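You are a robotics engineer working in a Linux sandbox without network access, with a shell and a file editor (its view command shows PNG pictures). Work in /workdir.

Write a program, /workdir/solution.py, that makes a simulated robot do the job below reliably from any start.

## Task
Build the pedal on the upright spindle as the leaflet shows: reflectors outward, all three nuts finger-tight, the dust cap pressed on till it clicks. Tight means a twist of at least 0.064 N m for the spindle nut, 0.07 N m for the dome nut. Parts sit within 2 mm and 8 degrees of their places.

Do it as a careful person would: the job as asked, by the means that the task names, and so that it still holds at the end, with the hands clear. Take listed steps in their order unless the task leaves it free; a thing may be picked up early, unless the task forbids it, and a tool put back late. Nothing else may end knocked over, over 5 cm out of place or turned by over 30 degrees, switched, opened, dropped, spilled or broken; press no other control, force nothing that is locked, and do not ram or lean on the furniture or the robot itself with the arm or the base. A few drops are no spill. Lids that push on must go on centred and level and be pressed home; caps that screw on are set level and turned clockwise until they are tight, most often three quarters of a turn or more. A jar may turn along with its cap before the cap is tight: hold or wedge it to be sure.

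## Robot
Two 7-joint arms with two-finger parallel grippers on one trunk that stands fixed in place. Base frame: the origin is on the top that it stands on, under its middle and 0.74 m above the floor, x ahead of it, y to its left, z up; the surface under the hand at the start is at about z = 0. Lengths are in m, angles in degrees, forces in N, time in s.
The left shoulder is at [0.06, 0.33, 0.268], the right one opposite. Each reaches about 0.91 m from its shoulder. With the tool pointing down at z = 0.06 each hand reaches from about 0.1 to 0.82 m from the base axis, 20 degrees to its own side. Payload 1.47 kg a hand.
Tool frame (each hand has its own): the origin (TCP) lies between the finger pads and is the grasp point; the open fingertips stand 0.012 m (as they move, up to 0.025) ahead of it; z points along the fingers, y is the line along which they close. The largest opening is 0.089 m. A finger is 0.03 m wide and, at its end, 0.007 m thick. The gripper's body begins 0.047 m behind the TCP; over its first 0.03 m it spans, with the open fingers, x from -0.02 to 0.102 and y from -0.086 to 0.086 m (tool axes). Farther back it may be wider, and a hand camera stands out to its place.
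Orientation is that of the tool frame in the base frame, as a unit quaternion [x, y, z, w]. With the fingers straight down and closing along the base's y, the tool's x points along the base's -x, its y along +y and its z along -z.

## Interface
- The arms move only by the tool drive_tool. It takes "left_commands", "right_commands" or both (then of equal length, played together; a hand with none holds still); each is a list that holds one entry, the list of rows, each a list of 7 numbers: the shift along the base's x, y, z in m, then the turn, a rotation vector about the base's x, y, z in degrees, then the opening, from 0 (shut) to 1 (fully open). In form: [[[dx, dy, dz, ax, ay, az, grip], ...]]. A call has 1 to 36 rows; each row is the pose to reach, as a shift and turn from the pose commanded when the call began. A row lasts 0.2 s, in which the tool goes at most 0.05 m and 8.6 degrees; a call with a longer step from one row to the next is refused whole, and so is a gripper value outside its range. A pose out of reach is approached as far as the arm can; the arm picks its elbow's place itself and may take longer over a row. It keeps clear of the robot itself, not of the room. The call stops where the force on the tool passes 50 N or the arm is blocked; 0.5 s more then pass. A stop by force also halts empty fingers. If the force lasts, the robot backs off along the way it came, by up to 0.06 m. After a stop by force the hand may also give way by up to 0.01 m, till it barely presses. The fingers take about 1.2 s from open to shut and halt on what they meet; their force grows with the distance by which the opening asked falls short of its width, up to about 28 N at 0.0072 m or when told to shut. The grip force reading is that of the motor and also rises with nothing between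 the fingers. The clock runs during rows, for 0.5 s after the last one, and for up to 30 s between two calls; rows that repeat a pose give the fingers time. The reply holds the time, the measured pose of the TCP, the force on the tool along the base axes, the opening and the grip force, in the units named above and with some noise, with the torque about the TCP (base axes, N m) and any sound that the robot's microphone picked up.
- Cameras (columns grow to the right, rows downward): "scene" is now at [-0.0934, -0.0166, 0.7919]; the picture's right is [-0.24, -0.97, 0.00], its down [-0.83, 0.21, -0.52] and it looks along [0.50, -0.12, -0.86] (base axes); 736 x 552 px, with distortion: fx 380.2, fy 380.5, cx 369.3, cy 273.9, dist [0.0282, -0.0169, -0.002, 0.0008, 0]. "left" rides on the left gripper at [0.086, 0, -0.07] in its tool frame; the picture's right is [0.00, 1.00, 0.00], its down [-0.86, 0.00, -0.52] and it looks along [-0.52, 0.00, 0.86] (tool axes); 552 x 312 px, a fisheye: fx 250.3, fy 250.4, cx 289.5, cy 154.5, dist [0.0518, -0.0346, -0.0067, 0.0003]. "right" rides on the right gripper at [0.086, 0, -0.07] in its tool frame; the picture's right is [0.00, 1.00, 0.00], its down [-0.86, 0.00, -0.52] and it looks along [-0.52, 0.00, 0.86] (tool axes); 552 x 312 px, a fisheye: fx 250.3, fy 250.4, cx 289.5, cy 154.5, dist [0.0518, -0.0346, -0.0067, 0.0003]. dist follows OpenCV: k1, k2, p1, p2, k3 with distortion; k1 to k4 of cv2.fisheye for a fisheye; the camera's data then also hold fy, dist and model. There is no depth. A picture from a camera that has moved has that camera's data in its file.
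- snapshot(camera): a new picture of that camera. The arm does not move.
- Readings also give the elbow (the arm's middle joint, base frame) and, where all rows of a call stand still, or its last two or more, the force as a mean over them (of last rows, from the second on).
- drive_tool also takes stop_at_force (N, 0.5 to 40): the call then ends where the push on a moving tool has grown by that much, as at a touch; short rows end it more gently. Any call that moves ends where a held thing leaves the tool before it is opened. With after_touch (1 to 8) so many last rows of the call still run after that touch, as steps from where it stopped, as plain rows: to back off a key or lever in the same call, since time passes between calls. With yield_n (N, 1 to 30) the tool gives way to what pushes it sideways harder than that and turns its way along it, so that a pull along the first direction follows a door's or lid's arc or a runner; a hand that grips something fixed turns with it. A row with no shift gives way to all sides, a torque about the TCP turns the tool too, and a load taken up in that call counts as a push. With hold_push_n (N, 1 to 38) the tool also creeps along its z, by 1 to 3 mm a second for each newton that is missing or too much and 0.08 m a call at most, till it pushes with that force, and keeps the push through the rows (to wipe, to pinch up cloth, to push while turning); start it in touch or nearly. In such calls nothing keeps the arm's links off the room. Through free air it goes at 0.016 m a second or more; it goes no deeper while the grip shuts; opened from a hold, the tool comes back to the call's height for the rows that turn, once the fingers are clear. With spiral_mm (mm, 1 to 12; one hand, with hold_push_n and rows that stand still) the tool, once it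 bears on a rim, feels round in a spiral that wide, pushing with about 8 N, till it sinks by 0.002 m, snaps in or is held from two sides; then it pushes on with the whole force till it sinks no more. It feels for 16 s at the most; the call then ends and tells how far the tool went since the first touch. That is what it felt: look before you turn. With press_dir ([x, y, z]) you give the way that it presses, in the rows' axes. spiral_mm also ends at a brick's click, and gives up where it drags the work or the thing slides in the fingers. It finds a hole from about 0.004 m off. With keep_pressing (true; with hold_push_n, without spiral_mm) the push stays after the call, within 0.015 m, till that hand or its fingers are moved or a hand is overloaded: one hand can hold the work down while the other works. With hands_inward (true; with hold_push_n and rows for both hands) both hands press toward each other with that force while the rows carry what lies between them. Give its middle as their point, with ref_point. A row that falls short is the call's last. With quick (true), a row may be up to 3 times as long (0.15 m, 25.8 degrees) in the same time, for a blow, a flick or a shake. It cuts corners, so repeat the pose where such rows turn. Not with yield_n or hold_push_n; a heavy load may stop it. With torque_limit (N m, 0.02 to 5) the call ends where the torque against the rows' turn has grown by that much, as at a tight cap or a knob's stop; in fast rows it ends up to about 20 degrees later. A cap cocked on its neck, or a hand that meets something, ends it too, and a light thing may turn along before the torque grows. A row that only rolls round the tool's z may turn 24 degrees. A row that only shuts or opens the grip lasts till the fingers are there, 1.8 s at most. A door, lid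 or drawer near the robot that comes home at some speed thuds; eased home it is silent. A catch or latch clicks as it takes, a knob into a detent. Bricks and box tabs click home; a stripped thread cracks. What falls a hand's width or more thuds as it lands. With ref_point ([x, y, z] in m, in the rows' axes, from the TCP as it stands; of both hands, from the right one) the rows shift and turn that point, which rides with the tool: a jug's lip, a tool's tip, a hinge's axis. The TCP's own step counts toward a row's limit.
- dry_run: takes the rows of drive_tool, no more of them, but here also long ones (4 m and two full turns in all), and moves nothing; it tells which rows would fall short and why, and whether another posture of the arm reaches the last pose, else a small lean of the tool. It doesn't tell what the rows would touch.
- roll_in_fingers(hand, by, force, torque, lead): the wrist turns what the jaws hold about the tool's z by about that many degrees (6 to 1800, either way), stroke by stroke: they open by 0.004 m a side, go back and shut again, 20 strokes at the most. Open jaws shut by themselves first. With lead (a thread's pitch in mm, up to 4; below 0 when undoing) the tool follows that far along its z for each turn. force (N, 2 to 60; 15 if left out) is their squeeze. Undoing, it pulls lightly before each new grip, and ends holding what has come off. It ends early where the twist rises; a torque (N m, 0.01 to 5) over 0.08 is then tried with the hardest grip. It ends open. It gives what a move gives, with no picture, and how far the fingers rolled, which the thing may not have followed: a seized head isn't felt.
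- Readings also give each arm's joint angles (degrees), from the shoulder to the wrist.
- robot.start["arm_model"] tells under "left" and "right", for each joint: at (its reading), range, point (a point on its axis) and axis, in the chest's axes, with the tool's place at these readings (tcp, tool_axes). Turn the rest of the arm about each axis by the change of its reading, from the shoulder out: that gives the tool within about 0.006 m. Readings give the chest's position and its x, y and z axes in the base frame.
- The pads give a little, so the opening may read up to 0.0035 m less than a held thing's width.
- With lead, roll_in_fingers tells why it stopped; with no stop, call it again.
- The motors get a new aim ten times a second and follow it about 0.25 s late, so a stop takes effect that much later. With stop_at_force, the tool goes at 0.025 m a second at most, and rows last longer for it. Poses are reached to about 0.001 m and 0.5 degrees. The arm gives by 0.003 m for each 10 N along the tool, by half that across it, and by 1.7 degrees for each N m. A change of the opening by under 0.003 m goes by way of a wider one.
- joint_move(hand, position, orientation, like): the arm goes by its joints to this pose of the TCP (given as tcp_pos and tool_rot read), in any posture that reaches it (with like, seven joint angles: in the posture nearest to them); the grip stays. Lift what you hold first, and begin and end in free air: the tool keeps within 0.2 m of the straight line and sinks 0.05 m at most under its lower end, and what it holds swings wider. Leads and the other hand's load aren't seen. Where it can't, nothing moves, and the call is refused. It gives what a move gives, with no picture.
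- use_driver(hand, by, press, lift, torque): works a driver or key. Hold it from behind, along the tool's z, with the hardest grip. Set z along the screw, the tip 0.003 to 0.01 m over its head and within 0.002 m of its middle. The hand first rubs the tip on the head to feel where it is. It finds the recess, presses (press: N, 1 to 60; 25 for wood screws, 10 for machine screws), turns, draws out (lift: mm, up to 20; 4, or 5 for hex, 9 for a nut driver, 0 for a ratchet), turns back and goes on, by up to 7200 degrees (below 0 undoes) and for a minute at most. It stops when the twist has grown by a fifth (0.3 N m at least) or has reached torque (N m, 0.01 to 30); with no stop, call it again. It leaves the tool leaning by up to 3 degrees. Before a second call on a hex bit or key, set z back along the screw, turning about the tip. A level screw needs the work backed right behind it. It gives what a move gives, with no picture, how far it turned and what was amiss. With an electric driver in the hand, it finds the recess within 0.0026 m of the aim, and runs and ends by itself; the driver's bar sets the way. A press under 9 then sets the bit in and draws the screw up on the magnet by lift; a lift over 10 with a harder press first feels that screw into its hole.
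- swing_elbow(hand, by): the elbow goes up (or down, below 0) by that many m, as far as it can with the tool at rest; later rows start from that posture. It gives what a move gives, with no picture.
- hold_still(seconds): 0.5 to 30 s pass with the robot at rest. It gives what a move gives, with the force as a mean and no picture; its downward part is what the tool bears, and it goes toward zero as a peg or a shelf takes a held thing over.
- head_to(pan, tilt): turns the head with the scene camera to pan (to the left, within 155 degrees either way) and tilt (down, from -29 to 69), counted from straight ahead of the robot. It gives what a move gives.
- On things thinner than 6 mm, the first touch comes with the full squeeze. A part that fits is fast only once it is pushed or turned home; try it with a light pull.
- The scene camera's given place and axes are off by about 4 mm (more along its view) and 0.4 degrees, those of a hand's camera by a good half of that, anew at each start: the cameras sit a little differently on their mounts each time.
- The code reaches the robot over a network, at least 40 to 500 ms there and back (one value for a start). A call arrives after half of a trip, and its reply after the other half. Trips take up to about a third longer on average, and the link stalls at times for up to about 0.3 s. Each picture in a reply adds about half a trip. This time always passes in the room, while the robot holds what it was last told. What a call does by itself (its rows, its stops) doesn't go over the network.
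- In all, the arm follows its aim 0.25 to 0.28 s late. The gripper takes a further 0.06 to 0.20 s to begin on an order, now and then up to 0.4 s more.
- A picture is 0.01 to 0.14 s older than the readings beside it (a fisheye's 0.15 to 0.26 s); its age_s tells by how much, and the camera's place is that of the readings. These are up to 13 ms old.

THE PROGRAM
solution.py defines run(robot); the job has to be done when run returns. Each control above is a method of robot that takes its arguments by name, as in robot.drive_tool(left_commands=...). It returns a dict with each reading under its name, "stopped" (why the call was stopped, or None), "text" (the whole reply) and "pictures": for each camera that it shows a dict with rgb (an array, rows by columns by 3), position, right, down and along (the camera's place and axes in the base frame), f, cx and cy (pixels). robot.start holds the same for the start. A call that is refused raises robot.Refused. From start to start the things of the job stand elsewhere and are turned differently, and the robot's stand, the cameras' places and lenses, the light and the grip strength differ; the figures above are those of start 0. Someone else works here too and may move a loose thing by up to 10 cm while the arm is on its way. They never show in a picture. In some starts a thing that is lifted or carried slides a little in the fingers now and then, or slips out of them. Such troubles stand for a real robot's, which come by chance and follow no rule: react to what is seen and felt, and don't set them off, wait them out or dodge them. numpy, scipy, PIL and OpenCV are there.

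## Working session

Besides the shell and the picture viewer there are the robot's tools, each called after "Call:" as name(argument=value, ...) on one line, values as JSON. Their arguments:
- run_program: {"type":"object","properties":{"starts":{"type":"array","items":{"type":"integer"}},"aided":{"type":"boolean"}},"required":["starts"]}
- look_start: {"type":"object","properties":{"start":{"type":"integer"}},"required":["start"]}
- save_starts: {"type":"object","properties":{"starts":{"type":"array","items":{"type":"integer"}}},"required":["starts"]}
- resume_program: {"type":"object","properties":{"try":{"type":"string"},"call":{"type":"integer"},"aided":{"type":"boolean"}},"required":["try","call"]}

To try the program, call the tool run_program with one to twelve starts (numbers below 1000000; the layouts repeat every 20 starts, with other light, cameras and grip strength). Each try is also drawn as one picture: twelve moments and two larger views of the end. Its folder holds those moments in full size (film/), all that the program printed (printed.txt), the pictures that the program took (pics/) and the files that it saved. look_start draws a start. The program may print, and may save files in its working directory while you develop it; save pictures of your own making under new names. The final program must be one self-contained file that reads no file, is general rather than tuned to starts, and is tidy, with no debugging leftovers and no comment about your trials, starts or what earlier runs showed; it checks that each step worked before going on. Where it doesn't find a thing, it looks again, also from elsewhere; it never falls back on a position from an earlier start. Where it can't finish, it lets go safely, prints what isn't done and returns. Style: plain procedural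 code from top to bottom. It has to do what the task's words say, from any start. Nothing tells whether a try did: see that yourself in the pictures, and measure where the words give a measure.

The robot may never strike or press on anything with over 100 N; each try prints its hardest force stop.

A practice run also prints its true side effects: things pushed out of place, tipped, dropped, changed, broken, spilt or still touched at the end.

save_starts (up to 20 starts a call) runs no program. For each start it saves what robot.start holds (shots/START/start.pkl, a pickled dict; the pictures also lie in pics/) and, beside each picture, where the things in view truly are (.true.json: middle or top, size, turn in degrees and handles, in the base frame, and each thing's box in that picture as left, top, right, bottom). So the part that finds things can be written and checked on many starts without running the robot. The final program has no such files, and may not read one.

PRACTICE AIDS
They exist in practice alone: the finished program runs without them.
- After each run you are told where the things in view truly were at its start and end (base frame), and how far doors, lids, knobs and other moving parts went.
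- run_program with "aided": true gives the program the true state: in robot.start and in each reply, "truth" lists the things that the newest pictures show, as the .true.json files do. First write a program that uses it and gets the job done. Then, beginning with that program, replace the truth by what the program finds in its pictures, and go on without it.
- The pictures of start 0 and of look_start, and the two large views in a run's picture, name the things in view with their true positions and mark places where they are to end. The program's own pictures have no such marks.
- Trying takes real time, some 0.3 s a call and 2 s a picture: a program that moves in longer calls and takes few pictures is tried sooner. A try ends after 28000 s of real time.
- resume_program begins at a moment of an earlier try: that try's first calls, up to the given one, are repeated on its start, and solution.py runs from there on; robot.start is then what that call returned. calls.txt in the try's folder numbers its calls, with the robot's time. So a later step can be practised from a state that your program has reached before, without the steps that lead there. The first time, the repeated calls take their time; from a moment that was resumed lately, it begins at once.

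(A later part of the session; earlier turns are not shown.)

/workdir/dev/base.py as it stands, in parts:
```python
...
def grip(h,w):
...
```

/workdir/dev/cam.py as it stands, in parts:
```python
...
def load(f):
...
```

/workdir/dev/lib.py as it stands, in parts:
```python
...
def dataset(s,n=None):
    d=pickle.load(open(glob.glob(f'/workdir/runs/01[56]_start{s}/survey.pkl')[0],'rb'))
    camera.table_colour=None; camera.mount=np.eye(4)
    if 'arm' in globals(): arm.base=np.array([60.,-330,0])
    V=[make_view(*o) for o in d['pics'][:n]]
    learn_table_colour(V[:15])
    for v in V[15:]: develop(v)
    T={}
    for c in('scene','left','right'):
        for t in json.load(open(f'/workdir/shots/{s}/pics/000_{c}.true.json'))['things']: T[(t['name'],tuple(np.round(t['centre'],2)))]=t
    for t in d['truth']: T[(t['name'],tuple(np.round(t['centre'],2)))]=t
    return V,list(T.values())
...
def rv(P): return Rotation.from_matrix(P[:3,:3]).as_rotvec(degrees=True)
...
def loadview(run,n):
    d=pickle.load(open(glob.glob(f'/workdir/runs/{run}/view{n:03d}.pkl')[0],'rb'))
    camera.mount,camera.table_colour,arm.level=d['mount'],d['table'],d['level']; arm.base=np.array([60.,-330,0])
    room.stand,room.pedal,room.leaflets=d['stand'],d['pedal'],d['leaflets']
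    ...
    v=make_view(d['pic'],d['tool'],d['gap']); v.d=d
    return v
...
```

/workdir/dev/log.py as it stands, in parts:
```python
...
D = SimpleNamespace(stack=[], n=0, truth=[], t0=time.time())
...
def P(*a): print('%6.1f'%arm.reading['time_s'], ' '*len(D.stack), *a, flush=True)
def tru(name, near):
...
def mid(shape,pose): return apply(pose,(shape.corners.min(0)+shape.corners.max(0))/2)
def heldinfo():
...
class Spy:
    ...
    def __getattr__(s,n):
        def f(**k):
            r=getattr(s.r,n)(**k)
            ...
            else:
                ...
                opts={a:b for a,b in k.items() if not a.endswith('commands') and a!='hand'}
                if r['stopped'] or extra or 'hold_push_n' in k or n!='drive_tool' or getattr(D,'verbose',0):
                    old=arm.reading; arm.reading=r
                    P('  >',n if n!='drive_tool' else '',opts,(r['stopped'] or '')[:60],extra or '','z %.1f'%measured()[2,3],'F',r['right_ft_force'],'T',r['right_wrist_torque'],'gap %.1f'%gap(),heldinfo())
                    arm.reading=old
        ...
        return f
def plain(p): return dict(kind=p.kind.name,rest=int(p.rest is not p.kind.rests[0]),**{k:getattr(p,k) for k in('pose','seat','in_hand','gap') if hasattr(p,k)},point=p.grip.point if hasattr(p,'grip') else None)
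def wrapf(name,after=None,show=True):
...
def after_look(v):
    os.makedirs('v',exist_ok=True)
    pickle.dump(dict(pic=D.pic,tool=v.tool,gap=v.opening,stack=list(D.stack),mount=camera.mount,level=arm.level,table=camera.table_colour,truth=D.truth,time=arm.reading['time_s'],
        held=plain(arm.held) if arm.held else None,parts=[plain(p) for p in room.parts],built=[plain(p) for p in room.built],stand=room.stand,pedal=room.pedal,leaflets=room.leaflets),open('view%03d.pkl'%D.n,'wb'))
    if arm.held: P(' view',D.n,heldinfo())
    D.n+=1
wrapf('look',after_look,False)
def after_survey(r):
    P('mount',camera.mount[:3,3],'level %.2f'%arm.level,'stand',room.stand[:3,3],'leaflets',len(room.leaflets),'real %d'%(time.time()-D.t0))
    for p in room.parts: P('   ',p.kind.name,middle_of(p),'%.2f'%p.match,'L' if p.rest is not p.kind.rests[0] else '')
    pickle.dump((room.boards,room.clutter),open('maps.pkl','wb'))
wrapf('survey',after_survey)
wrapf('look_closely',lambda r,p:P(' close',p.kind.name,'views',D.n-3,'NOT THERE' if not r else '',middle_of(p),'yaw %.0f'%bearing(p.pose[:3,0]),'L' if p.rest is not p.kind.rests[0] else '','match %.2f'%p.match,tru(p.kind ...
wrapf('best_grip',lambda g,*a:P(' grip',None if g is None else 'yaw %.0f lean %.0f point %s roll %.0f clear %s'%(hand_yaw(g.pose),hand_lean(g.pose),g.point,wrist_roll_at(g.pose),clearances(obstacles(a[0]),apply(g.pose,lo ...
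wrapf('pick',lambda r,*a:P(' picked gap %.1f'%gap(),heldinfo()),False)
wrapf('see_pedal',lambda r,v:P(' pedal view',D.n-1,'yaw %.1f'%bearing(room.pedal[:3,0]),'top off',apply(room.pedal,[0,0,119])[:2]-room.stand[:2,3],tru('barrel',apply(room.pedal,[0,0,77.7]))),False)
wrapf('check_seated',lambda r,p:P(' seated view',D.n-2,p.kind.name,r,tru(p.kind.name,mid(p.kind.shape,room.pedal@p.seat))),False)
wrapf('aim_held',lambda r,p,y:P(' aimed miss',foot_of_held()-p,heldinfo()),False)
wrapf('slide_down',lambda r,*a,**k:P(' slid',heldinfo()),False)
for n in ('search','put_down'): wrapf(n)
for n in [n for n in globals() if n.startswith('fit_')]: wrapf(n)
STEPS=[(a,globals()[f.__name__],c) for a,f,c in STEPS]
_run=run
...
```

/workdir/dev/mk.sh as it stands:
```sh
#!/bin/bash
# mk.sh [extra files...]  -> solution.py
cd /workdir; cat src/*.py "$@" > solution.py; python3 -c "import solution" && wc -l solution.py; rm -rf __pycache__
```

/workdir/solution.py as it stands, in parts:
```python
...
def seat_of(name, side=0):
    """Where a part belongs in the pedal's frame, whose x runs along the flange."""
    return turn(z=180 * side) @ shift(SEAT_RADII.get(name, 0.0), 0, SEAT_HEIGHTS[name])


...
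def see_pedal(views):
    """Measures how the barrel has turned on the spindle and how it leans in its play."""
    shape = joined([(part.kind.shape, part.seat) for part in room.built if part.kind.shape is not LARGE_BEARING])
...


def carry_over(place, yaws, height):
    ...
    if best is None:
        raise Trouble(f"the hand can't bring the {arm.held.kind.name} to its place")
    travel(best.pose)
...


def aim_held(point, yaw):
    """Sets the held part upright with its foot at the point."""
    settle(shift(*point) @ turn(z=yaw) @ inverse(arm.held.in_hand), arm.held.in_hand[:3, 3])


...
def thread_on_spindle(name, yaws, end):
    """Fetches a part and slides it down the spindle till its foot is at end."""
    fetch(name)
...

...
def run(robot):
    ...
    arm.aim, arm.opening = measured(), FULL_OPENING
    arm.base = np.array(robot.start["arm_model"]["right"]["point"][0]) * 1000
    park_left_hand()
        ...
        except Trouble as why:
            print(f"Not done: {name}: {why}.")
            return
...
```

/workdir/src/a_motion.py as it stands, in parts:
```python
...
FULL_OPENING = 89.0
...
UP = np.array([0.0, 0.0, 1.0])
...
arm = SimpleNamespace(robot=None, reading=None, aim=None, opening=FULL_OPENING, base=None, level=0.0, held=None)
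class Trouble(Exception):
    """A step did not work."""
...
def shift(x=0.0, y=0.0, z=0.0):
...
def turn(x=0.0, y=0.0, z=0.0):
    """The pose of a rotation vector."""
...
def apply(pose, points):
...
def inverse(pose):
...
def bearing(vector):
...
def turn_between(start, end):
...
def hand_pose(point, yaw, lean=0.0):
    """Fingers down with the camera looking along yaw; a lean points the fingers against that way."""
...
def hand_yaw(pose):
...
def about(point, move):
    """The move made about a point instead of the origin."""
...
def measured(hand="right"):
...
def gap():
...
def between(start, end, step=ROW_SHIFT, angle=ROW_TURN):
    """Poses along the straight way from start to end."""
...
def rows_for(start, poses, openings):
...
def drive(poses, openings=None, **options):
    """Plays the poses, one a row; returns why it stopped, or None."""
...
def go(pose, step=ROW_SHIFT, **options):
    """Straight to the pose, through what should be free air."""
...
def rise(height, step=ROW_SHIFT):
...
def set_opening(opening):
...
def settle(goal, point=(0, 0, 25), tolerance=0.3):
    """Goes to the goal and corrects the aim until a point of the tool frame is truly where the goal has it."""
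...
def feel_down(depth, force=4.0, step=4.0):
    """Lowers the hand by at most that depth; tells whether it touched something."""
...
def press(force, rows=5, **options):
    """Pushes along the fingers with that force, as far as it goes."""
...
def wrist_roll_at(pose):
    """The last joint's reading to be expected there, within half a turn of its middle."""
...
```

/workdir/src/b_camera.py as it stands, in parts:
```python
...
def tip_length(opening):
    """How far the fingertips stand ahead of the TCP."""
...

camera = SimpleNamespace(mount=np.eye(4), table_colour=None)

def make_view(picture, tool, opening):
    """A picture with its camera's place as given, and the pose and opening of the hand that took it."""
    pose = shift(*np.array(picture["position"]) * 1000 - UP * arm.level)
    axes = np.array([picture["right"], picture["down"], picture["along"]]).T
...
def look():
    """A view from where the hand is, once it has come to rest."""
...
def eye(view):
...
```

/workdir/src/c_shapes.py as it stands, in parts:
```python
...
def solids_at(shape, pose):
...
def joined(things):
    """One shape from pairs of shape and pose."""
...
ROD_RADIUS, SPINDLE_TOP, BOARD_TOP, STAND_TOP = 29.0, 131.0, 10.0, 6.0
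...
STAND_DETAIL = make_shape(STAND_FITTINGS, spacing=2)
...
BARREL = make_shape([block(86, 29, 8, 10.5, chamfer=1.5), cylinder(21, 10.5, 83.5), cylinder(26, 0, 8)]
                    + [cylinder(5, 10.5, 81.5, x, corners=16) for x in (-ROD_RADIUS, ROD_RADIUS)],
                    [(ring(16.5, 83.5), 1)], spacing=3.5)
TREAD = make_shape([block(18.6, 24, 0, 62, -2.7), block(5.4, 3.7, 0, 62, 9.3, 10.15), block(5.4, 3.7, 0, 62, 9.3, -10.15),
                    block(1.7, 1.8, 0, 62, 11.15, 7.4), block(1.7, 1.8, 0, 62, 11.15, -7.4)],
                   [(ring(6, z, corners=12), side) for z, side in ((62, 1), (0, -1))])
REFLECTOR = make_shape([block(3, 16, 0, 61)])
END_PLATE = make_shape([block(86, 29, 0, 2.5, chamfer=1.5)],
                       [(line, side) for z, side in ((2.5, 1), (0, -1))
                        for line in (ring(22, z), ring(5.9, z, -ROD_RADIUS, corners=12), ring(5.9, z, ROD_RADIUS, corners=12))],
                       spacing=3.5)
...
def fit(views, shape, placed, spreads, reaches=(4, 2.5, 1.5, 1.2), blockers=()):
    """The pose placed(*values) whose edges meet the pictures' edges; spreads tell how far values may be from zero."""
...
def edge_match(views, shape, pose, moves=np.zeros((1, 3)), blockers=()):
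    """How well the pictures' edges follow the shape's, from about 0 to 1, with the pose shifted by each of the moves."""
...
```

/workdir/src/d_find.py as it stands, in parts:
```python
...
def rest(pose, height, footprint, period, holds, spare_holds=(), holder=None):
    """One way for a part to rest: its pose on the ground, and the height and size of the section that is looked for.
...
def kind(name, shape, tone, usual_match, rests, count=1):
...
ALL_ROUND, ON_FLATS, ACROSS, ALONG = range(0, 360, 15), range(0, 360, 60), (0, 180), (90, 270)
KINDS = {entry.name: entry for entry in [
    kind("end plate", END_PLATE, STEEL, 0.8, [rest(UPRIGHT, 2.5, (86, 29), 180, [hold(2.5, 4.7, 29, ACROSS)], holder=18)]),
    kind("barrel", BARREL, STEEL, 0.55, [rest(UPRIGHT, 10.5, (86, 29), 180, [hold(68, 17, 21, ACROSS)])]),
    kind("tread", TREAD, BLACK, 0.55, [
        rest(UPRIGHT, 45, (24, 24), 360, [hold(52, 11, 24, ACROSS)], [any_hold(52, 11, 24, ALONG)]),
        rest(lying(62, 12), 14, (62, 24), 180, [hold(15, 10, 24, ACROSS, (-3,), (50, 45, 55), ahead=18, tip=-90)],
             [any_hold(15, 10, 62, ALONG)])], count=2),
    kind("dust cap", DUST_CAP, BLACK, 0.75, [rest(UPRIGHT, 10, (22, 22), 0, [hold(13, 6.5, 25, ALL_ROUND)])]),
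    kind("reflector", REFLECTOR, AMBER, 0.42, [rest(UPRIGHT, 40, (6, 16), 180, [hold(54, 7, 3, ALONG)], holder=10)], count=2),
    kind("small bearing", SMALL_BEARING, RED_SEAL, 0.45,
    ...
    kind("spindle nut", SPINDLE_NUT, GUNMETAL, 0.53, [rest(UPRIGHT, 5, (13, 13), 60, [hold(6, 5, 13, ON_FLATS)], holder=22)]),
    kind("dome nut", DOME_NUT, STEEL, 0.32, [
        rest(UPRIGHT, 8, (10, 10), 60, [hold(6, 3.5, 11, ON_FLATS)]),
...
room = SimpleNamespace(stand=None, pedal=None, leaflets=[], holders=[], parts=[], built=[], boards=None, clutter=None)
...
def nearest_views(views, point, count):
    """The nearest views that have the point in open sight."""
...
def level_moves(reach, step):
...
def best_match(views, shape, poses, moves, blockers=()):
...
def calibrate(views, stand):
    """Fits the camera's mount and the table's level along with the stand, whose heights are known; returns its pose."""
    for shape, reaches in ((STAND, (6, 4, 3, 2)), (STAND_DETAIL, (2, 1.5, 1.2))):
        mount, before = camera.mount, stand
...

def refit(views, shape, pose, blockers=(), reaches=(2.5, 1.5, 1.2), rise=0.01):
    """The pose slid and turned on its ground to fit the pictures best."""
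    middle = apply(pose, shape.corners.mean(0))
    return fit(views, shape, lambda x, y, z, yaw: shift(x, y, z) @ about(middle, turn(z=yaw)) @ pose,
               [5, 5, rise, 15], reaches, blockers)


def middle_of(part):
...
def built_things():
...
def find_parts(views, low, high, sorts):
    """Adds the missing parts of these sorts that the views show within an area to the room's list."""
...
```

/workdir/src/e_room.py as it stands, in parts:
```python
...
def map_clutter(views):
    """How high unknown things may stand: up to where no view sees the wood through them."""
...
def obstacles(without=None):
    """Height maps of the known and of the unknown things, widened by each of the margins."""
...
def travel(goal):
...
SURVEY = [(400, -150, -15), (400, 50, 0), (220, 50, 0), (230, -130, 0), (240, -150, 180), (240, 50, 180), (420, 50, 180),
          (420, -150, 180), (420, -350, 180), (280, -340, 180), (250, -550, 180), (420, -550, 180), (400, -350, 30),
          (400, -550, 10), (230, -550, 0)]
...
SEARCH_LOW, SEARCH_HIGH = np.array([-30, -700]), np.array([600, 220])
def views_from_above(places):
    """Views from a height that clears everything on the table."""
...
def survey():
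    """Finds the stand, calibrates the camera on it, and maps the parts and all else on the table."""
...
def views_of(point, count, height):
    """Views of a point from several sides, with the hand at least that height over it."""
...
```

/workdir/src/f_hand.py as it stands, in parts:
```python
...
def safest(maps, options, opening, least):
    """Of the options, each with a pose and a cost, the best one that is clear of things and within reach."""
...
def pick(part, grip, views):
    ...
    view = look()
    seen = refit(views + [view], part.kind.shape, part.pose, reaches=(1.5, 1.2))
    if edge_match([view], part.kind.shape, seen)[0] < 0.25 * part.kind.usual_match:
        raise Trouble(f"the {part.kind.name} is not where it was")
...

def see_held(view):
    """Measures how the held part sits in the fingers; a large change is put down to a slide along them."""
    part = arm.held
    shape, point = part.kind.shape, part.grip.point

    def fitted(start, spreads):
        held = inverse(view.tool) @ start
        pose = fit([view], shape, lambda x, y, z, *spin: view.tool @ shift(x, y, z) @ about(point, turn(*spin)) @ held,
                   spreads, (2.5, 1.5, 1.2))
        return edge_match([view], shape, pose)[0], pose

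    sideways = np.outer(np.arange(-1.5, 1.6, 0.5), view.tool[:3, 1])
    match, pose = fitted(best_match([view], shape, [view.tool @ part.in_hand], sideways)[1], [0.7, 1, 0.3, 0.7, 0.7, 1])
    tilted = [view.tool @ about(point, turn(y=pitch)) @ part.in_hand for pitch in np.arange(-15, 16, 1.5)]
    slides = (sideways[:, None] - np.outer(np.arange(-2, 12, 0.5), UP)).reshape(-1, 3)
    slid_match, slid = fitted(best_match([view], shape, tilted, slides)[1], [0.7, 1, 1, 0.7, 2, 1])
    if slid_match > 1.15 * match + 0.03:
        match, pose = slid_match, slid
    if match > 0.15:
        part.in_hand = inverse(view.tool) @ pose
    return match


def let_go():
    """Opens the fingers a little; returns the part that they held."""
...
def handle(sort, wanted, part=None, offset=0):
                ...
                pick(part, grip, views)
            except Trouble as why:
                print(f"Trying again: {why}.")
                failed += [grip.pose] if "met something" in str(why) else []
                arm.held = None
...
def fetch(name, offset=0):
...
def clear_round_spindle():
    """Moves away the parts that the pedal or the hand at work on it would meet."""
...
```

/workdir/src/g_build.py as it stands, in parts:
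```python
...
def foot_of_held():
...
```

```bash
cd /workdir; export OMP_NUM_THREADS=1 OPENBLAS_NUM_THREADS=1; python3 dev/t18.py 017_start0 017_start4 | grep held; cat > dev/t20.py <<'E'
exec(open('/workdir/dev/lib.py').read())
for run in sys.argv[1:]:
  for f in sorted(glob.glob(f'/workdir/runs/{run}/view*.pkl'))[20:60]:
    n=int(f[-7:-4]); d=pickle.load(open(f,'rb'))
    p=d['pic']; pos=np.array(p['position'])*1000-UP*d['level']
    R=np.array([p['right'],p['down'],p['along']]).T
    print(n,d['held']['kind'] if d['held'] else '', apply(inverse(d['tool']),pos), Rotation.from_matrix(d['tool'][:3,:3].T@R).as_rotvec(degrees=True), p.get('age_s'))
E
python3 dev/t20.py 017_start0
```

```text
25 held large bearing [0.38 0.99] 0.62 spindle [0.99 0.29] 0.45
26 held large bearing [0.37 0.79] 0.65 spindle [-0.61  0.38] 0.3
33 held barrel [ 0.72 -0.46] 0.43 spindle [0. 0.] 0.0
34 held barrel [ 0.69 -0.63] 0.42 spindle [0. 0.] 0.0
41 held small bearing [-0.75 -0.81] 0.31 spindle [ 0.1  -0.11] 0.23
42 held small bearing [-0.54 -0.38] 0.28 spindle [ 0.98 -0.02] 0.15
49 held washer [-0.11 -0.05] 0.56 spindle [0.18 0.05] 0.22
50 held washer [-0.14  0.09] 0.54 spindle [ 3.92 -0.11] -0.01
57 held spindle nut [-0.28  0.19] 0.32 spindle [-0.29  0.11] 0.29
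58 held spindle nut [-0.38  0.21] 0.19 spindle [-0.04 -0.09] 0.07
34 held large bearing [-0.43  0.61] 0.6 spindle [-2.53 -0.01] 0.53
35 held large bearing [0.1  0.46] 0.6 spindle [-0.49 -0.06] 0.39
42 held barrel [-0.39  0.84] 0.47 spindle [0. 0.] 0.0
43 held barrel [-0.18  0.82] 0.45 spindle [0. 0.] 0.0
50 held small bearing [-0.03  0.47] 0.36 spindle [-1.1 -1.5] 0.05
51 held small bearing [-0.51  0.55] 0.32 spindle [ 0.68 -1.47] 0.07
58 held washer [-0.21  1.27] 0.41 spindle [-0.63  0.11] 0.19
59 held washer [-0.05  0.93] 0.38 spindle [ 0.44 -0.39] 0.02
20  [ 85.15  -0.35 -71.22] [-24.4  -24.38  87.6 ] 0.233
21  [ 85.22  -0.23 -71.  ] [-24.38 -24.36  87.58] 0.235
22  [ 84.99   0.22 -70.84] [-24.4  -24.45  87.59] 0.24
23  [ 85.73   0.8  -71.22] [-24.4  -24.28  87.61] 0.235
24  [ 85.26   0.96 -70.9 ] [-24.4  -24.38  87.58] 0.22
25 large bearing [ 86.02   0.82 -70.77] [-24.36 -24.37  87.6 ] 0.217
26 large bearing [ 86.19   0.45 -70.84] [-24.4  -24.36  87.47] 0.219
27  [ 85.94   0.97 -70.84] [-24.39 -24.46  87.58] 0.222
28  [ 85.26   0.87 -70.98] [-24.4  -24.38  87.72] 0.217
29  [ 85.07   0.54 -70.9 ] [-24.37 -24.42  87.56] 0.215
30  [ 85.01   0.23 -71.1 ] [-24.39 -24.38  87.55] 0.23
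31  [ 86.29   0.65 -71.04] [-24.41 -24.4   87.59] 0.212
32  [ 85.8   -0.76 -70.82] [-24.32 -24.47  87.51] 0.211
33 barrel [ 85.9   -0.66 -71.04] [-24.4  -24.37  87.7 ] 0.241
34 barrel [ 86.11  -0.66 -71.12] [-24.4  -24.49  87.67] 0.232
35  [ 85.8   -0.64 -70.83] [-24.33 -24.52  87.56] 0.22
36  [ 86.52  -0.6  -71.1 ] [-24.45 -24.33  87.59] 0.238
37  [ 86.76  -0.32 -70.86] [-24.42 -24.36  87.56] 0.242
38  [ 86.05  -0.91 -70.77] [-24.38 -24.43  87.59] 0.214
39  [ 85.12  -0.81 -70.92] [-24.42 -24.37  87.65] 0.219
40  [ 85.31  -0.87 -71.2 ] [-24.43 -24.4   87.6 ] 0.227
41 small bearing [ 84.87  -1.04 -71.  ] [-24.44 -24.37  87.55] 0.211
42 small bearing [ 85.    -0.63 -70.8 ] [-24.45 -24.36  87.54] 0.23
43  [ 85.43  -0.96 -70.7 ] [-24.46 -24.43  87.65] 0.219
44  [ 86.12  -0.5  -71.  ] [-24.37 -24.4   87.66] 0.237
45  [ 86.11  -0.73 -71.16] [-24.31 -24.38  87.55] 0.219
46  [ 85.55  -0.84 -70.92] [-24.28 -24.43  87.55] 0.21
47  [ 86.6    0.28 -70.8 ] [-24.42 -24.39  87.63] 0.229
48  [ 86.52   0.21 -70.92] [-24.4  -24.42  87.58] 0.217
49 washer [ 86.47  -0.24 -70.78] [-24.27 -24.45  87.54] 0.216
50 washer [ 86.5   -0.37 -70.95] [-24.37 -24.31  87.56] 0.242
51  [ 86.64  -0.41 -70.94] [-24.43 -24.42  87.56] 0.23
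52  [ 86.28   0.49 -71.2 ] [-24.32 -24.33  87.66] 0.215
53  [ 86.28   0.57 -71.05] [-24.37 -24.43  87.62] 0.213
54  [ 85.39   0.61 -70.95] [-24.34 -24.44  87.6 ] 0.221
55  [ 85.02   0.05 -70.77] [-24.39 -24.39  87.59] 0.242
56  [ 84.77  -0.28 -70.97] [-24.4  -24.35  87.58] 0.211
57 spindle nut [ 84.7    0.2  -71.09] [-24.36 -24.37  87.7 ] 0.232
58 spindle nut [ 84.67  -0.06 -71.09] [-24.4  -24.35  87.59] 0.225
59  [ 86.75  -0.1  -70.69] [-24.49 -24.42  87.51] 0.224
```

```bash
cd /workdir; export OMP_NUM_THREADS=1 OPENBLAS_NUM_THREADS=1; cat > dev/t20.py <<'E'
exec(open('/workdir/dev/lib.py').read())
for run in sys.argv[1:]:
  T=[];C=[]
  for f in sorted(glob.glob(f'/workdir/runs/{run}/view*.pkl')):
    d=pickle.load(open(f,'rb')); p=d['pic']; c=shift(*np.array(p['position'])*1000-UP*d['level'])
    c[:3,:3]=Rotation.from_matrix(np.array([p['right'],p['down'],p['along']]).T).as_matrix()
    T.append(d['tool']);C.append(c)
  print({k:v for k,v in p.items() if k!='rgb'})
  M0=inverse(T[0])@C[0]
  def res(x,w=100):
    B=shift(*x[:3])@turn(*x[3:6]); M=M0@shift(*x[6:9])@turn(*x[9:12])
    return np.array([np.r_[(B@t@M-c)[:3,3],turn_between(B@t@M,c)*1.7] for t,c in zip(T,C)])
  x=least_squares(lambda x:res(x).ravel(),np.zeros(12)).x
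  M=M0@shift(*x[6:9])@turn(*x[9:12])
  print(run,'B',x[:6],'M',M[:3,3],rv(M),'rms',res(x).std(0)/[1,1,1,1.7,1.7,1.7], 'mount',d['mount'][:3,3],rv(d['mount']),'level',d['level'])
  print(np.round(M[:3,:3],4).tolist())
s=pickle.load(open('/workdir/shots/0/start.pkl','rb')); print(s['right_tcp_pos'],s['right_tool_rot'])
E
python3 dev/t20.py 017_start0 017_start4; head -c 1500 runs/017_start0/calls.txt
```

```text
{'position': array([ 0.35, -0.19,  0.26]), 'right': array([-1.  ,  0.01,  0.  ]), 'down': array([0.01, 0.85, 0.52]), 'along': array([ 0.  ,  0.52, -0.85]), 'f': 250.3, 'cx': 289.5, 'cy': 154.5, 'fy': 250.4, 'dist': array([ 0.05, -0.03, -0.01,  0.  ]), 'model': 'fisheye', 'age_s': 0.217}
017_start0 B [ 0.85 -0.3   0.54  0.   -0.01  0.01] M [ 85.68  -0.01 -70.31] [-24.39 -24.4   87.6 ] rms [0.14 0.17 0.15 0.03 0.04 0.04] mount [-2.98 -1.86 -2.58] [ 0.02  0.07 -0.17] level 0.2640005866294853
[[-0.0003, -0.856, -0.517], [1.0, -0.0003, -0.0002], [0.0, -0.517, 0.856]]
{'position': array([ 0.35, -0.09,  0.23]), 'right': array([ 1.  , -0.02,  0.01]), 'down': array([-0.02, -0.86,  0.52]), 'along': array([-0.01, -0.52, -0.86]), 'f': 250.3, 'cx': 289.5, 'cy': 154.5, 'fy': 250.4, 'dist': array([ 0.05, -0.03, -0.01,  0.  ]), 'model': 'fisheye', 'age_s': 0.197}
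017_start4 B [ 0.88  0.03  0.26 -0.01 -0.03 -0.  ] M [ 85.66   0.01 -70.34] [-24.4  -24.42  87.62] rms [0.14 0.17 0.19 0.03 0.04 0.04] mount [-0.64  0.1  -4.86] [-0.29 -0.1   0.15] level 0.02030637557647416
[[-0.0008, -0.8558, -0.5173], [1.0, -0.0007, -0.0005], [0.0001, -0.5173, 0.8558]]
[0.3538, -0.298, 0.3782] [-0.001, 1.0, 0.001, 0.001]
1 3.2 s drive_tool
2 4.0 s drive_tool
3 5.6 s drive_tool
4 6.4 s drive_tool
5 6.5 s snapshot
6 7.4 s drive_tool
7 9.4 s drive_tool
8 10.2 s drive_tool
9 10.2 s snapshot
10 11.1 s drive_tool
11 12.8 s drive_tool
12 13.6 s drive_tool
13 13.7 s snapshot
14 14.5 s drive_tool
15 16.1 s drive_tool
16 16.9 s drive_tool
17 17.0 s snapshot
18 17.9 s drive_tool
19 22.7 s drive_tool
20 23.7 s drive_tool
21 24.5 s drive_tool
22 24.6 s snapshot
23 25.5 s drive_tool
24 27.5 s drive_tool
25 28.3 s drive_tool
26 28.4 s snapshot
27 29.3 s drive_tool
28 31.7 s drive_tool
29 33.2 s drive_tool
30 33.3 s snapshot
31 34.2 s drive_tool
32 36.0 s drive_tool
33 36.8 s drive_tool
34 36.9 s snapshot
35 37.8 s drive_tool
36 39.6 s drive_tool
37 40.4 s drive_tool
38 40.5 s snapshot
39 41.4 s drive_tool
40 42.8 s drive_tool
41 43.6 s drive_tool
42 43.7 s snapshot
43 44.6 s drive_tool
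44 46.6 s drive_tool
45 47.4 s drive_tool
46 47.5 s snapshot
47 48.5 s drive_tool
48 50.1 s drive_tool
49 50.9 s drive_tool
50 51.0 s snapshot
51 51.9 s drive_tool
52 56.3 s drive_tool
53 57.1 s drive_tool
54 57.2 s snapshot
55 58.2 s drive_tool
56 60.0 s drive_tool
57 60.8 s drive_tool
58 60.9 s snapshot
59 61.8 s drive_tool
60 63.4 s drive_tool
61 64.2 s drive_tool
62 64.3 s snapshot
63 74.9 s drive_tool
64 75.7 s drive_tool
65 75.8 s snapshot
66 78.8 s drive_tool
67 79.6 s drive_tool
68 79.7 s snapshot
69 82.7 s drive_tool
70 83.5 s drive_tool
71 83.6 s snapshot
72 86.6 s drive_tool
73 87.4 s drive_tool
74 87.5 s snapshot
```

```bash
cd /workdir; python3 - <<'E'
p='src/b_camera.py'; s=open(p).read()
s=s.replace('''camera = SimpleNamespace(mount=np.eye(4), table_colour=None)''','''# mount and offset correct the camera's given place, in its own frame and in the base frame.
camera = SimpleNamespace(mount=np.eye(4), offset=np.zeros(3), table_colour=None)''')
s=s.replace('''np.array(picture["position"]) * 1000 - UP * arm.level)''','''np.array(picture["position"]) * 1000 - camera.offset - UP * arm.level)''')
open(p,'w').write(s)
p='src/d_find.py'; s=open(p).read()
s=s.replace('''    """Fits the camera's mount and the table's level along with the stand, whose heights are known; returns its pose."""
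''','''    """Fits the camera's errors and the table's level along with the stand, whose heights are known; returns its pose."""
    terms = np.vstack([np.c_[np.eye(3), view.tool[:3, :3]] for view in views])
    camera.offset = np.linalg.lstsq(terms, np.concatenate([(view.pose - view.tool)[:3, 3] for view in views]), None)[0][:3]
    for view in views:
        view.pose = shift(*-camera.offset) @ view.pose
''')
open(p,'w').write(s)
p='src/f_hand.py'; s=open(p).read()
a=s.index('def see_held'); b=s.index('def let_go')
s=s[:a]+'''def see_held(view):
    """Measures how the held part sits in the fingers; a large change is put down to a slide along them."""
    part = arm.held
    shape, point = part.kind.shape, part.grip.point

    def fitted(held, spreads):
        pose = fit([view], shape, lambda x, y, z, *spin: view.tool @ shift(x, y, z) @ about(point, turn(*spin)) @ held,
                   spreads, (2.5, 1.5, 1.2))
        return edge_match([view], shape, pose)[0], pose

    match, pose = fitted(part.in_hand, [0.15, 0.15, 0.15, 0.2, 0.3, 0.5])
    pitches = np.arange(-15, 16, 1.5) if shape.corners[:, 2].max() > 30 else [0]
    tilted = [view.tool @ about(point, turn(y=pitch)) @ part.in_hand for pitch in pitches]
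    rough = best_match([view], shape, tilted, -np.outer(np.arange(-2, 12, 0.5), UP))[1]
    slid_match, slid = fitted(inverse(view.tool) @ rough, [0.5, 0.3, 1, 0.3, 1, 0.5])
    if slid_match > 1.2 * match + 0.05:
        match, pose = slid_match, slid
    if match > 0.15:
        part.in_hand = inverse(view.tool) @ pose
    return match


'''+s[b:]
open(p,'w').write(s)
p='dev/log.py'; s=open(p).read()
s=s.replace("mount=camera.mount,","mount=camera.mount,offset=camera.offset,")
s=s.replace("P('mount',camera.mount[:3,3],","P('mount',camera.mount[:3,3],'offset',camera.offset,")
s=s.replace("    if arm.held: P(' view',D.n,heldinfo())\n","")
a=s.index("wrapf('check_seated'"); b=s.index("for n in ('search'")
s=s[:a]+'''wrapf('see_seat',lambda r,sort,seat:P(' seat view',D.n-2,sort.name,'match %.2f raised %.1f off'%r[:2],(inverse(room.pedal@seat)@r[2])[:3,3],'yaw %.1f'%bearing((inverse(room.pedal@seat)@r[2])[:3,0]),tru(sort.name,mid(sort.shape,r[2]))),False)
_sh=see_held
def see_held(v):
    old=arm.held.in_hand; m=_sh(v); new=arm.held.in_hand
    P('  held view',D.n-1,'%.2f'%m,'d',new[:3,3]-old[:3,3],'rot',turn_between(old,new),heldinfo()); return m
wrapf('aim_held',lambda r,p,y:setattr(D,'miss',foot_of_held()-p),False)
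wrapf('find_way_in',lambda r,p,*a,**k:P(' in',foot_of_held()-p,heldinfo()),False)
wrapf('slide_down',lambda r,*a,**k:P(' slid',heldinfo()),False)
'''+s[b:]
s=s.replace("for n in ('search','put_down')","for n in ('search','put_down','push_down','take_stock','square_pedal','square_tread')")
open(p,'w').write(s)
p='dev/lib.py'; s=open(p).read()
s=s.replace("d['mount'],d['table'],d['level'];","d['mount'],d['table'],d['level']; camera.offset=d.get('offset',np.zeros(3));")
s=s.replace("camera.mount=np.eye(4)\n","camera.mount=np.eye(4); camera.offset=np.zeros(3)\n")
open(p,'w').write(s)
E
sed -n 1,200p dev/e8.py | head -120; ls runs/01[0-3]*/printed.txt | xargs wc -l
```

```text
SP=np.array([0.3483,-0.1301])
def run(robot):
    init(robot)
    h='right'; name='spindle nut'
    for k in range(4):
        call('roll_in_fingers',h,by=720,lead=1.0,force=15,torque=0.1); truth(name); truth('brass washer'); truth('small bearing')
        if 'fingers rolled' in S['r'] and S['r']['fingers rolled']<700: break
    print(S['r']['text'][-300:])
    snap(h); truth('pedal barrel')
    goto(h,[*SP,0.19],rz(-90)@DOWN); 
    move(h,R=DOWN);snap(h)
   13 runs/010_start0/printed.txt
   72 runs/011_start0/printed.txt
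    7 runs/012_start0/printed.txt
  120 runs/013_start0/printed.txt
  212 total
```

```bash
cd /workdir; cat > src/g_build.py <<'E'


# ---------------------------------------------------------------- the pedal

TUBE_TOP, ROD_TOP, TREAD_LENGTH, SLOT_MIDDLE = 119.5, 117.5, 62.0, 8.45
SEAT_HEIGHTS = {"large bearing": 36.0, "barrel": 36.0, "small bearing": 115.5, "washer": 120.7, "spindle nut": 122.6,
                "tread": 46.5, "reflector": 46.5, "end plate": 108.5, "dome nut": 111.0, "dust cap": 116.0}
SEAT_RADII = {"tread": ROD_RADIUS, "dome nut": ROD_RADIUS, "reflector": ROD_RADIUS + SLOT_MIDDLE}
CARRY_HEIGHT = SPINDLE_TOP + 14


def seat_of(name, side=0):
    """Where a part belongs in the pedal's frame, whose x runs along the flange."""
    return turn(z=180 * side) @ shift(SEAT_RADII.get(name, 0.0), 0, SEAT_HEIGHTS[name])


def height_of(sort):
    return sort.shape.corners[:, 2].max()


def see_pedal(views):
    """Measures how the barrel has turned on the spindle and how it leans in its play."""
    shape = joined([(BARREL, seat_of("barrel"))] + [(part.kind.shape, part.seat) for part in room.built[2:]
                                                    if part.kind.shape in (TREAD, END_PLATE)])
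    upright = shift(*room.stand[:3, 3])
    yaw = bearing(room.pedal[:3, 0])
    for turns in (np.arange(-6, 7, 2), np.arange(-90, 90, 3)):
        match, pose = best_match(views, shape, [upright @ turn(z=yaw + more) for more in turns], level_moves(1, 1))
        if match > 0.3:
            break
    room.pedal = fit(views, shape, lambda x, y, *lean: shift(x, y) @ about(upright[:3, 3] + 40 * UP, turn(*lean)) @ pose,
                     [0.3, 0.3, 0.5, 0.5, 5], (3, 2, 1.5, 1.2))


def see_seat(sort, seat):
    """Looks for a part at its seat or stuck above it; returns how well it shows, how far it is raised and its pose."""
    views = views_of(apply(room.pedal @ seat, [0, 0, height_of(sort)]), 3, 50)
    if room.built:
        see_pedal(views)
    place = room.pedal @ seat
    blockers = [planes for shape, pose in built_things() + [(STAND_DETAIL, room.stand)]
                if not np.allclose(pose, place) for planes in solids_at(shape, pose)]
    turns = np.arange(0, sort.rests[0].period, 10) if sort.rests[0].period in (60, 360) else [0]
    raises = np.outer(np.arange(-0.5, SPINDLE_TOP + 1 - seat[2, 3], 0.5), UP)
    rough = best_match(views, sort.shape, [place @ turn(z=yaw) for yaw in turns], raises, blockers)[1]
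    pose = refit(views, sort.shape, rough, blockers, rise=1)
    return edge_match(views, sort.shape, pose, blockers=blockers)[0] / sort.usual_match, pose[2, 3] - place[2, 3], pose


# ---------------------------------------------------------------- putting a part on

def foot_of_held():
    return (measured() @ arm.held.in_hand)[:3, 3]


def carry_over(place, yaws):
    """Brings the held part over a place, turned there by the handiest of the yaws; returns its bearing."""
    level = shift(*place[:2, 3], CARRY_HEIGHT) @ turn(z=bearing(place[:3, 0]))
    options = [SimpleNamespace(pose=level @ turn(z=yaw) @ inverse(arm.held.in_hand), yaw=yaw, cost=0) for yaw in yaws]
    best = safest(obstacles(), options, lambda option: gap(), 1)
    if best is None:
        raise Trouble(f"the hand can't bring the {arm.held.kind.name} to its place")
    travel(best.pose)
    see_held(look())
    return bearing(place[:3, 0]) + best.yaw


def aim_held(point, yaw):
    """Sets the held part upright with its foot at the point."""
    settle(shift(*point) @ turn(z=yaw) @ inverse(arm.held.in_hand), arm.held.in_hand[:3, 3], 0.2)


def come_over(entry, yaw):
    aim_held(entry + 8 * UP, yaw)
    see_held(look())
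    aim_held(entry + 1.5 * UP, yaw)


def find_way_in(entry, yaw, play, depth=3.5, twists=(0,)):
    """Sets the held part's foot lightly on the likeliest spots round the entry in turn, till it sinks in."""
    come_over(entry, yaw)
    moves = level_moves(3, 0.1)
    chance = (1 + (moves ** 2).sum(1) / 0.4) ** -2.0
    for attempt in range(1, 30):
        feel_down(foot_of_held()[2] - entry[2] + depth + 1, 2, 0.4)
        tried = foot_of_held() - entry
        if tried[2] < -depth:
            return
        rise(max(0.0, 1.5 - tried[2]))
        chance *= 1 - 0.8 / len(twists) * np.exp(-((moves - tried)[:, :2] ** 2).sum(1) / (1.3 * play) ** 2)
        best = ndimage.gaussian_filter(chance.reshape(61, 61), 6 * play).argmax()
        aim_held(entry + moves[best] + 1.5 * UP, yaw + twists[attempt % len(twists)])
    raise Trouble(f"the {arm.held.kind.name} finds no way on")


def side_force():
    drive([arm.aim] * 3)
    return np.array(arm.reading["right_mean force"]) * [1, 1, 0]


def slide_down(end):
    """Lowers the held part till its foot is at end or it sticks, and gives way to the side where it binds."""
    for _ in range(5):
        left = foot_of_held()[2] - end
        if left > 6:
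            stuck = feel_down(left - 4, 4, 3)
        else:
            stuck = feel_down(left, 3, 0.5)
        if foot_of_held()[2] < end + 1:
            return
        if stuck:
            go(shift(*0.15 * side_force() + UP) @ arm.aim)


def leave_on():
    """Lets go of the held part and lifts the hand clear."""
    let_go()
    rise(max(5.0, SPINDLE_TOP + 15 + tip_length(arm.opening) - arm.aim[2, 3]), 10)


def accept(sort, seat):
    """Checks that the part is at its seat and counts it as built."""
    match, raised, pose = see_seat(sort, seat)
    room.built.append(SimpleNamespace(kind=sort, seat=seat, pose=pose))


def thread_on_spindle(name, yaws, play, end):
    """Fetches a part and slides it down the spindle till its foot is at end."""
    fetch(name)
    yaw = carry_over(room.stand @ turn(z=90), yaws)
    find_way_in(room.stand[:3, 3] + UP * SPINDLE_TOP, yaw, play)
    slide_down(end)
    leave_on()
    return yaw


# ---------------------------------------------------------------- the steps

def fit_large_bearing(seat):
    thread_on_spindle("large bearing", ALL_ROUND, 1.0, 68)


def fit_barrel(seat):
    room.pedal = shift(*room.stand[:3, 3]) @ turn(z=thread_on_spindle("barrel", ACROSS, 1.0, seat[2, 3]))


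def fit_small_bearing(seat):
    thread_on_spindle("small bearing", ALL_ROUND, 0.4, TUBE_TOP - 1.2)


def fit_washer(seat):
    thread_on_spindle("washer", ALL_ROUND, 0.4, 123)


def fit_spindle_nut(seat):
    fetch("spindle nut")
    come_over(room.stand[:3, 3] + UP * SPINDLE_TOP, carry_over(room.stand, ALL_ROUND))
    feel_down(5, 2.5, 0.4)
    arm.held = None
    for _ in range(5):
        arm.reading = arm.robot.roll_in_fingers(hand="right", by=1800, lead=1.25, force=15, torque=0.12)
        arm.aim, arm.opening = measured(), gap()
        if arm.reading["stopped"]:
            break
    rise(25, 10)


def fit_tread(seat):
    fetch("tread")
    place = room.pedal @ seat
    find_way_in(apply(place, [0, 0, ROD_TOP - seat[2, 3]]), carry_over(place, [0]), 0.5)
    slide_down(seat[2, 3])
    leave_on()


def fit_reflector(seat):
    tread = next(part for part in room.built if part.kind.shape is TREAD and part.seat[0, 3] * seat[0, 3] > 0)
    place = see_seat(tread.kind, tread.seat)[2] @ shift(SLOT_MIDDLE)
    fetch("reflector")
    find_way_in(apply(place, [0, 0, TREAD_LENGTH]), carry_over(place, ACROSS), 0.3)
    tips = apply(measured(), [0, 0, tip_length(0)])[2]
    slide_down(foot_of_held()[2] - (tips - ROD_TOP - 1.5))
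    leave_on()


def fit_end_plate(seat):
    fetch("end plate")
    place = room.pedal @ seat
    find_way_in(apply(room.pedal, [0, 0, TUBE_TOP]), carry_over(place, ACROSS), 0.5, 4.5, (0, 0.8, -0.8))
    slide_down(seat[2, 3])
    leave_on()


def fit_dome_nut(seat):
    place = room.pedal @ seat
    outward = bearing(place[:3, 0])
    middle, offset = min([(outward, 8), (outward + 180, -8)],
                         key=lambda way: abs(wrist_roll_at(hand_pose(place[:3, 3], way[0]))))
    part = fetch("dome nut", offset)
    start = middle + 60 - outward - hand_yaw(inverse(part.in_hand))
    come_over(apply(place, [0, 0, ROD_TOP - seat[2, 3]]), carry_over(place, [start]))
    feel_down(5, 2.5, 0.4)
    axis, arm.held = apply(measured(), part.grip.point), None
    for stroke in range(34):
        sweep = [about(axis, turn(z=-angle)) @ arm.aim for angle in np.arange(8, 121, 8)]
        stop = drive(sweep, torque_limit=0.12, **({"hold_push_n": 2} if stroke < 1 else {}))
        note_stroke(stroke, stop, axis)
        if stop:
            break
        set_opening(16)
        axis[2] = max(axis[2] - 0.27, seat[2, 3] + 5.5)
        drive([hand_pose(axis, middle + angle) @ shift(*-part.grip.point) for angle in np.arange(-52, 61, 8)])
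        set_opening(0)
    set_opening(16)
    rise(30, 10)


def note_stroke(*values):
    pass


def fit_dust_cap(seat):
    fetch("dust cap")
    across = -hand_yaw(inverse(arm.held.in_hand))
    come_over(apply(room.pedal, [0, 0, SPINDLE_TOP]), carry_over(room.pedal, [across, across + 180]))
    feel_down(18, 3, 1)
    leave_on()
    set_opening(0)
    feel_down(25, 3, 1)
    press(30, 10)
    rise(20)
    set_opening(40)


STEPS = [("large bearing", 0, fit_large_bearing), ("barrel", 0, fit_barrel), ("small bearing", 0, fit_small_bearing),
         ("washer", 0, fit_washer), ("spindle nut", 0, fit_spindle_nut), ("tread", 0, fit_tread), ("tread", 1, fit_tread),
         ("reflector", 0, fit_reflector), ("reflector", 1, fit_reflector), ("end plate", 0, fit_end_plate),
         ("dome nut", 0, fit_dome_nut), ("dome nut", 1, fit_dome_nut), ("dust cap", 0, fit_dust_cap)]


def take_stock():
    """Finds the loose parts anew, after one has fallen among them."""
    set_opening(FULL_OPENING)
    views = views_from_above(SURVEY)
    room.parts = [part for part in room.parts
                  if edge_match(nearest_views(views, middle_of(part), 7), part.kind.shape, part.pose)[0]
                  > 0.6 * part.kind.usual_match]
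    find_parts(views, SEARCH_LOW, SEARCH_HIGH, KINDS.values())
    room.clutter = map_clutter(views)


def carry_out(name, side, step):
    for _ in range(4):
        try:
            step(seat_of(name, side))
            return accept(KINDS[name], seat_of(name, side))
        except Dropped as why:
            print(f"Trying again: {why}.")
            take_stock()
    raise Trouble(f"the {name} keeps falling")


def park_left_hand():
    start = measured("left")
    poses = between(start, hand_pose([250, 450, 350], 30))
    arm.reading = arm.robot.drive_tool(left_commands=[rows_for(start, poses, [FULL_OPENING] * len(poses))])


def run(robot):
    arm.robot, arm.reading, arm.level, arm.held = robot, robot.start, 0.0, None
    arm.aim, arm.opening = measured(), FULL_OPENING
    arm.base = np.array(robot.start["arm_model"]["right"]["point"][0]) * 1000
    park_left_hand()
    survey()
    clear_round_spindle()
    for name, side, step in STEPS:
        try:
            carry_out(name, side, step)
        except Trouble as why:
            print(f"Not done: {name}: {why}.")
            return
E
python3 - <<'E'
p='/workdir/src/d_find.py'; s=open(p).read()
s=s.replace('''def refit(views, shape, pose, blockers=(), reaches=(2.5, 1.5, 1.2), rise=0.01):
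    """The pose slid and turned on its ground to fit the pictures best."""
    middle = apply(pose, shape.corners.mean(0))
    return fit(views, shape, lambda x, y, z, yaw: shift(x, y, z) @ about(middle, turn(z=yaw)) @ pose,
               [5, 5, rise, 15], reaches, blockers)
''','''def refit(views, shape, pose, blockers=(), reaches=(2.5, 1.5, 1.2), rise=0.01, lean=0.01):
    """The pose slid and turned on its ground to fit the pictures best; rise and lean tell how far it may do these."""
    middle = apply(pose, shape.corners.mean(0))
    return fit(views, shape, lambda x, y, z, *spin: shift(x, y, z) @ about(middle, turn(*spin)) @ pose,
               [5, 5, rise, lean, lean, 15], reaches, blockers)
''')
open(p,'w').write(s)
p='/workdir/src/f_hand.py'; s=open(p).read()
s=s.replace('''part.pose, reaches=(1.5, 1.2))
    if edge_match([view]''','''part.pose, reaches=(2.5, 1.5, 1.2),
                 lean=2 if part.kind.shape is REFLECTOR else 0.01)
    if edge_match([view]''')
s=s.replace('''            except Trouble as why:
                print(f"Trying again: {why}.")
''','''            except Dropped:
                raise
            except Trouble as why:
                print(f"Trying again: {why}.")
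''')
open(p,'w').write(s)
p='/workdir/dev/log.py'; s=open(p).read()
s=s.replace("STEPS=[(a,globals()[f.__name__],c) for a,f,c in STEPS]","""STEPS=[(a,c,globals()[f.__name__]) for a,c,f in STEPS]
def note_stroke(k,stop,axis):
    if k%4==0 or stop:
        T=arm.reading['right_wrist_torque'];F=arm.reading['right_ft_force']; g=gap()
        look()
        P('  stroke',k,'axis',axis,'F',F,'T',T,'gap %.1f'%g,tru('dome nut',axis),'| barrel',tru('barrel',apply(room.pedal,[0,0,77.7])))""")
s=s.replace("'square_pedal','square_tread')","'square_pedal','square_tread')").replace("'square_tread'): wrapf(n)","'square_tread'):\n    if n in globals(): wrapf(n)")
s=s.replace("wrapf('pick',lambda r,*a:P(' picked gap %.1f'%gap(),heldinfo()),False)","wrapf('pick',lambda r,*a:P(' picked gap %.1f'%gap(),'lean',turn_between(a[0].rest.pose,turn(z=-bearing((a[0].pose@inverse(a[0].rest.pose))[:3,0]))@a[0].pose)[:2],heldinfo()),False)")
s=s.replace("wrapf('see_pedal',lambda r,v:P(","wrapf('see_pedal',lambda r,v:0 and P(")
s=s.replace("'match %.2f raised %.1f off'%r[:2],","'pedal %.1f'%bearing(room.pedal[:3,0]),apply(room.pedal,[0,0,119])[:2]-room.stand[:2,3],'match %.2f raised %.1f off'%r[:2],")
s=s.replace("(r['stopped'] or '')[:60]","(r['stopped'] or '').replace('(right hand): the force on the tool changed','force').replace('stopped in ','')[:(13 if 'force on the tool changed' in (r['stopped'] or '') else 90)]")
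s=s.replace("""wrapf('survey',after_survey)""","""wrapf('survey',after_survey)
wrapf('take_stock',after_survey,False)""")
s=s.replace("    for p in room.parts: P('   ',p.kind.name,middle_of(p),'%.2f'%p.match,'L' if p.rest is not p.kind.rests[0] else '')","    P('; '.join('%s %d %d %.2f%s'%(p.kind.name,*middle_of(p)[:2],p.match,' L' if p.rest is not p.kind.rests[0] else '') for p in room.parts))")
s=s.replace("rest=int(p.rest is not p.kind.rests[0])","rest=[r is getattr(p,'rest',p.kind.rests[0]) for r in p.kind.rests].index(True)")
open(p,'w').write(s)
E
grep -n "mean force" -r runs/01[0-3]*/printed.txt dev/*.py | head -3; dev/mk.sh dev/log.py
```

```text
dev/base.py:17:    print(tag,'t',r['time_s'],np.round(np.array(r[h+'_tcp_pos'])*1000,1),'F',r.get(h+'_mean force',r[h+'_ft_force']),'T',r[h+'_wrist_torque'],'o',r[h+'_opening'],r[h+'_gripper_force'],(r['stopped'] or '')[:75],
1673 solution.py
```

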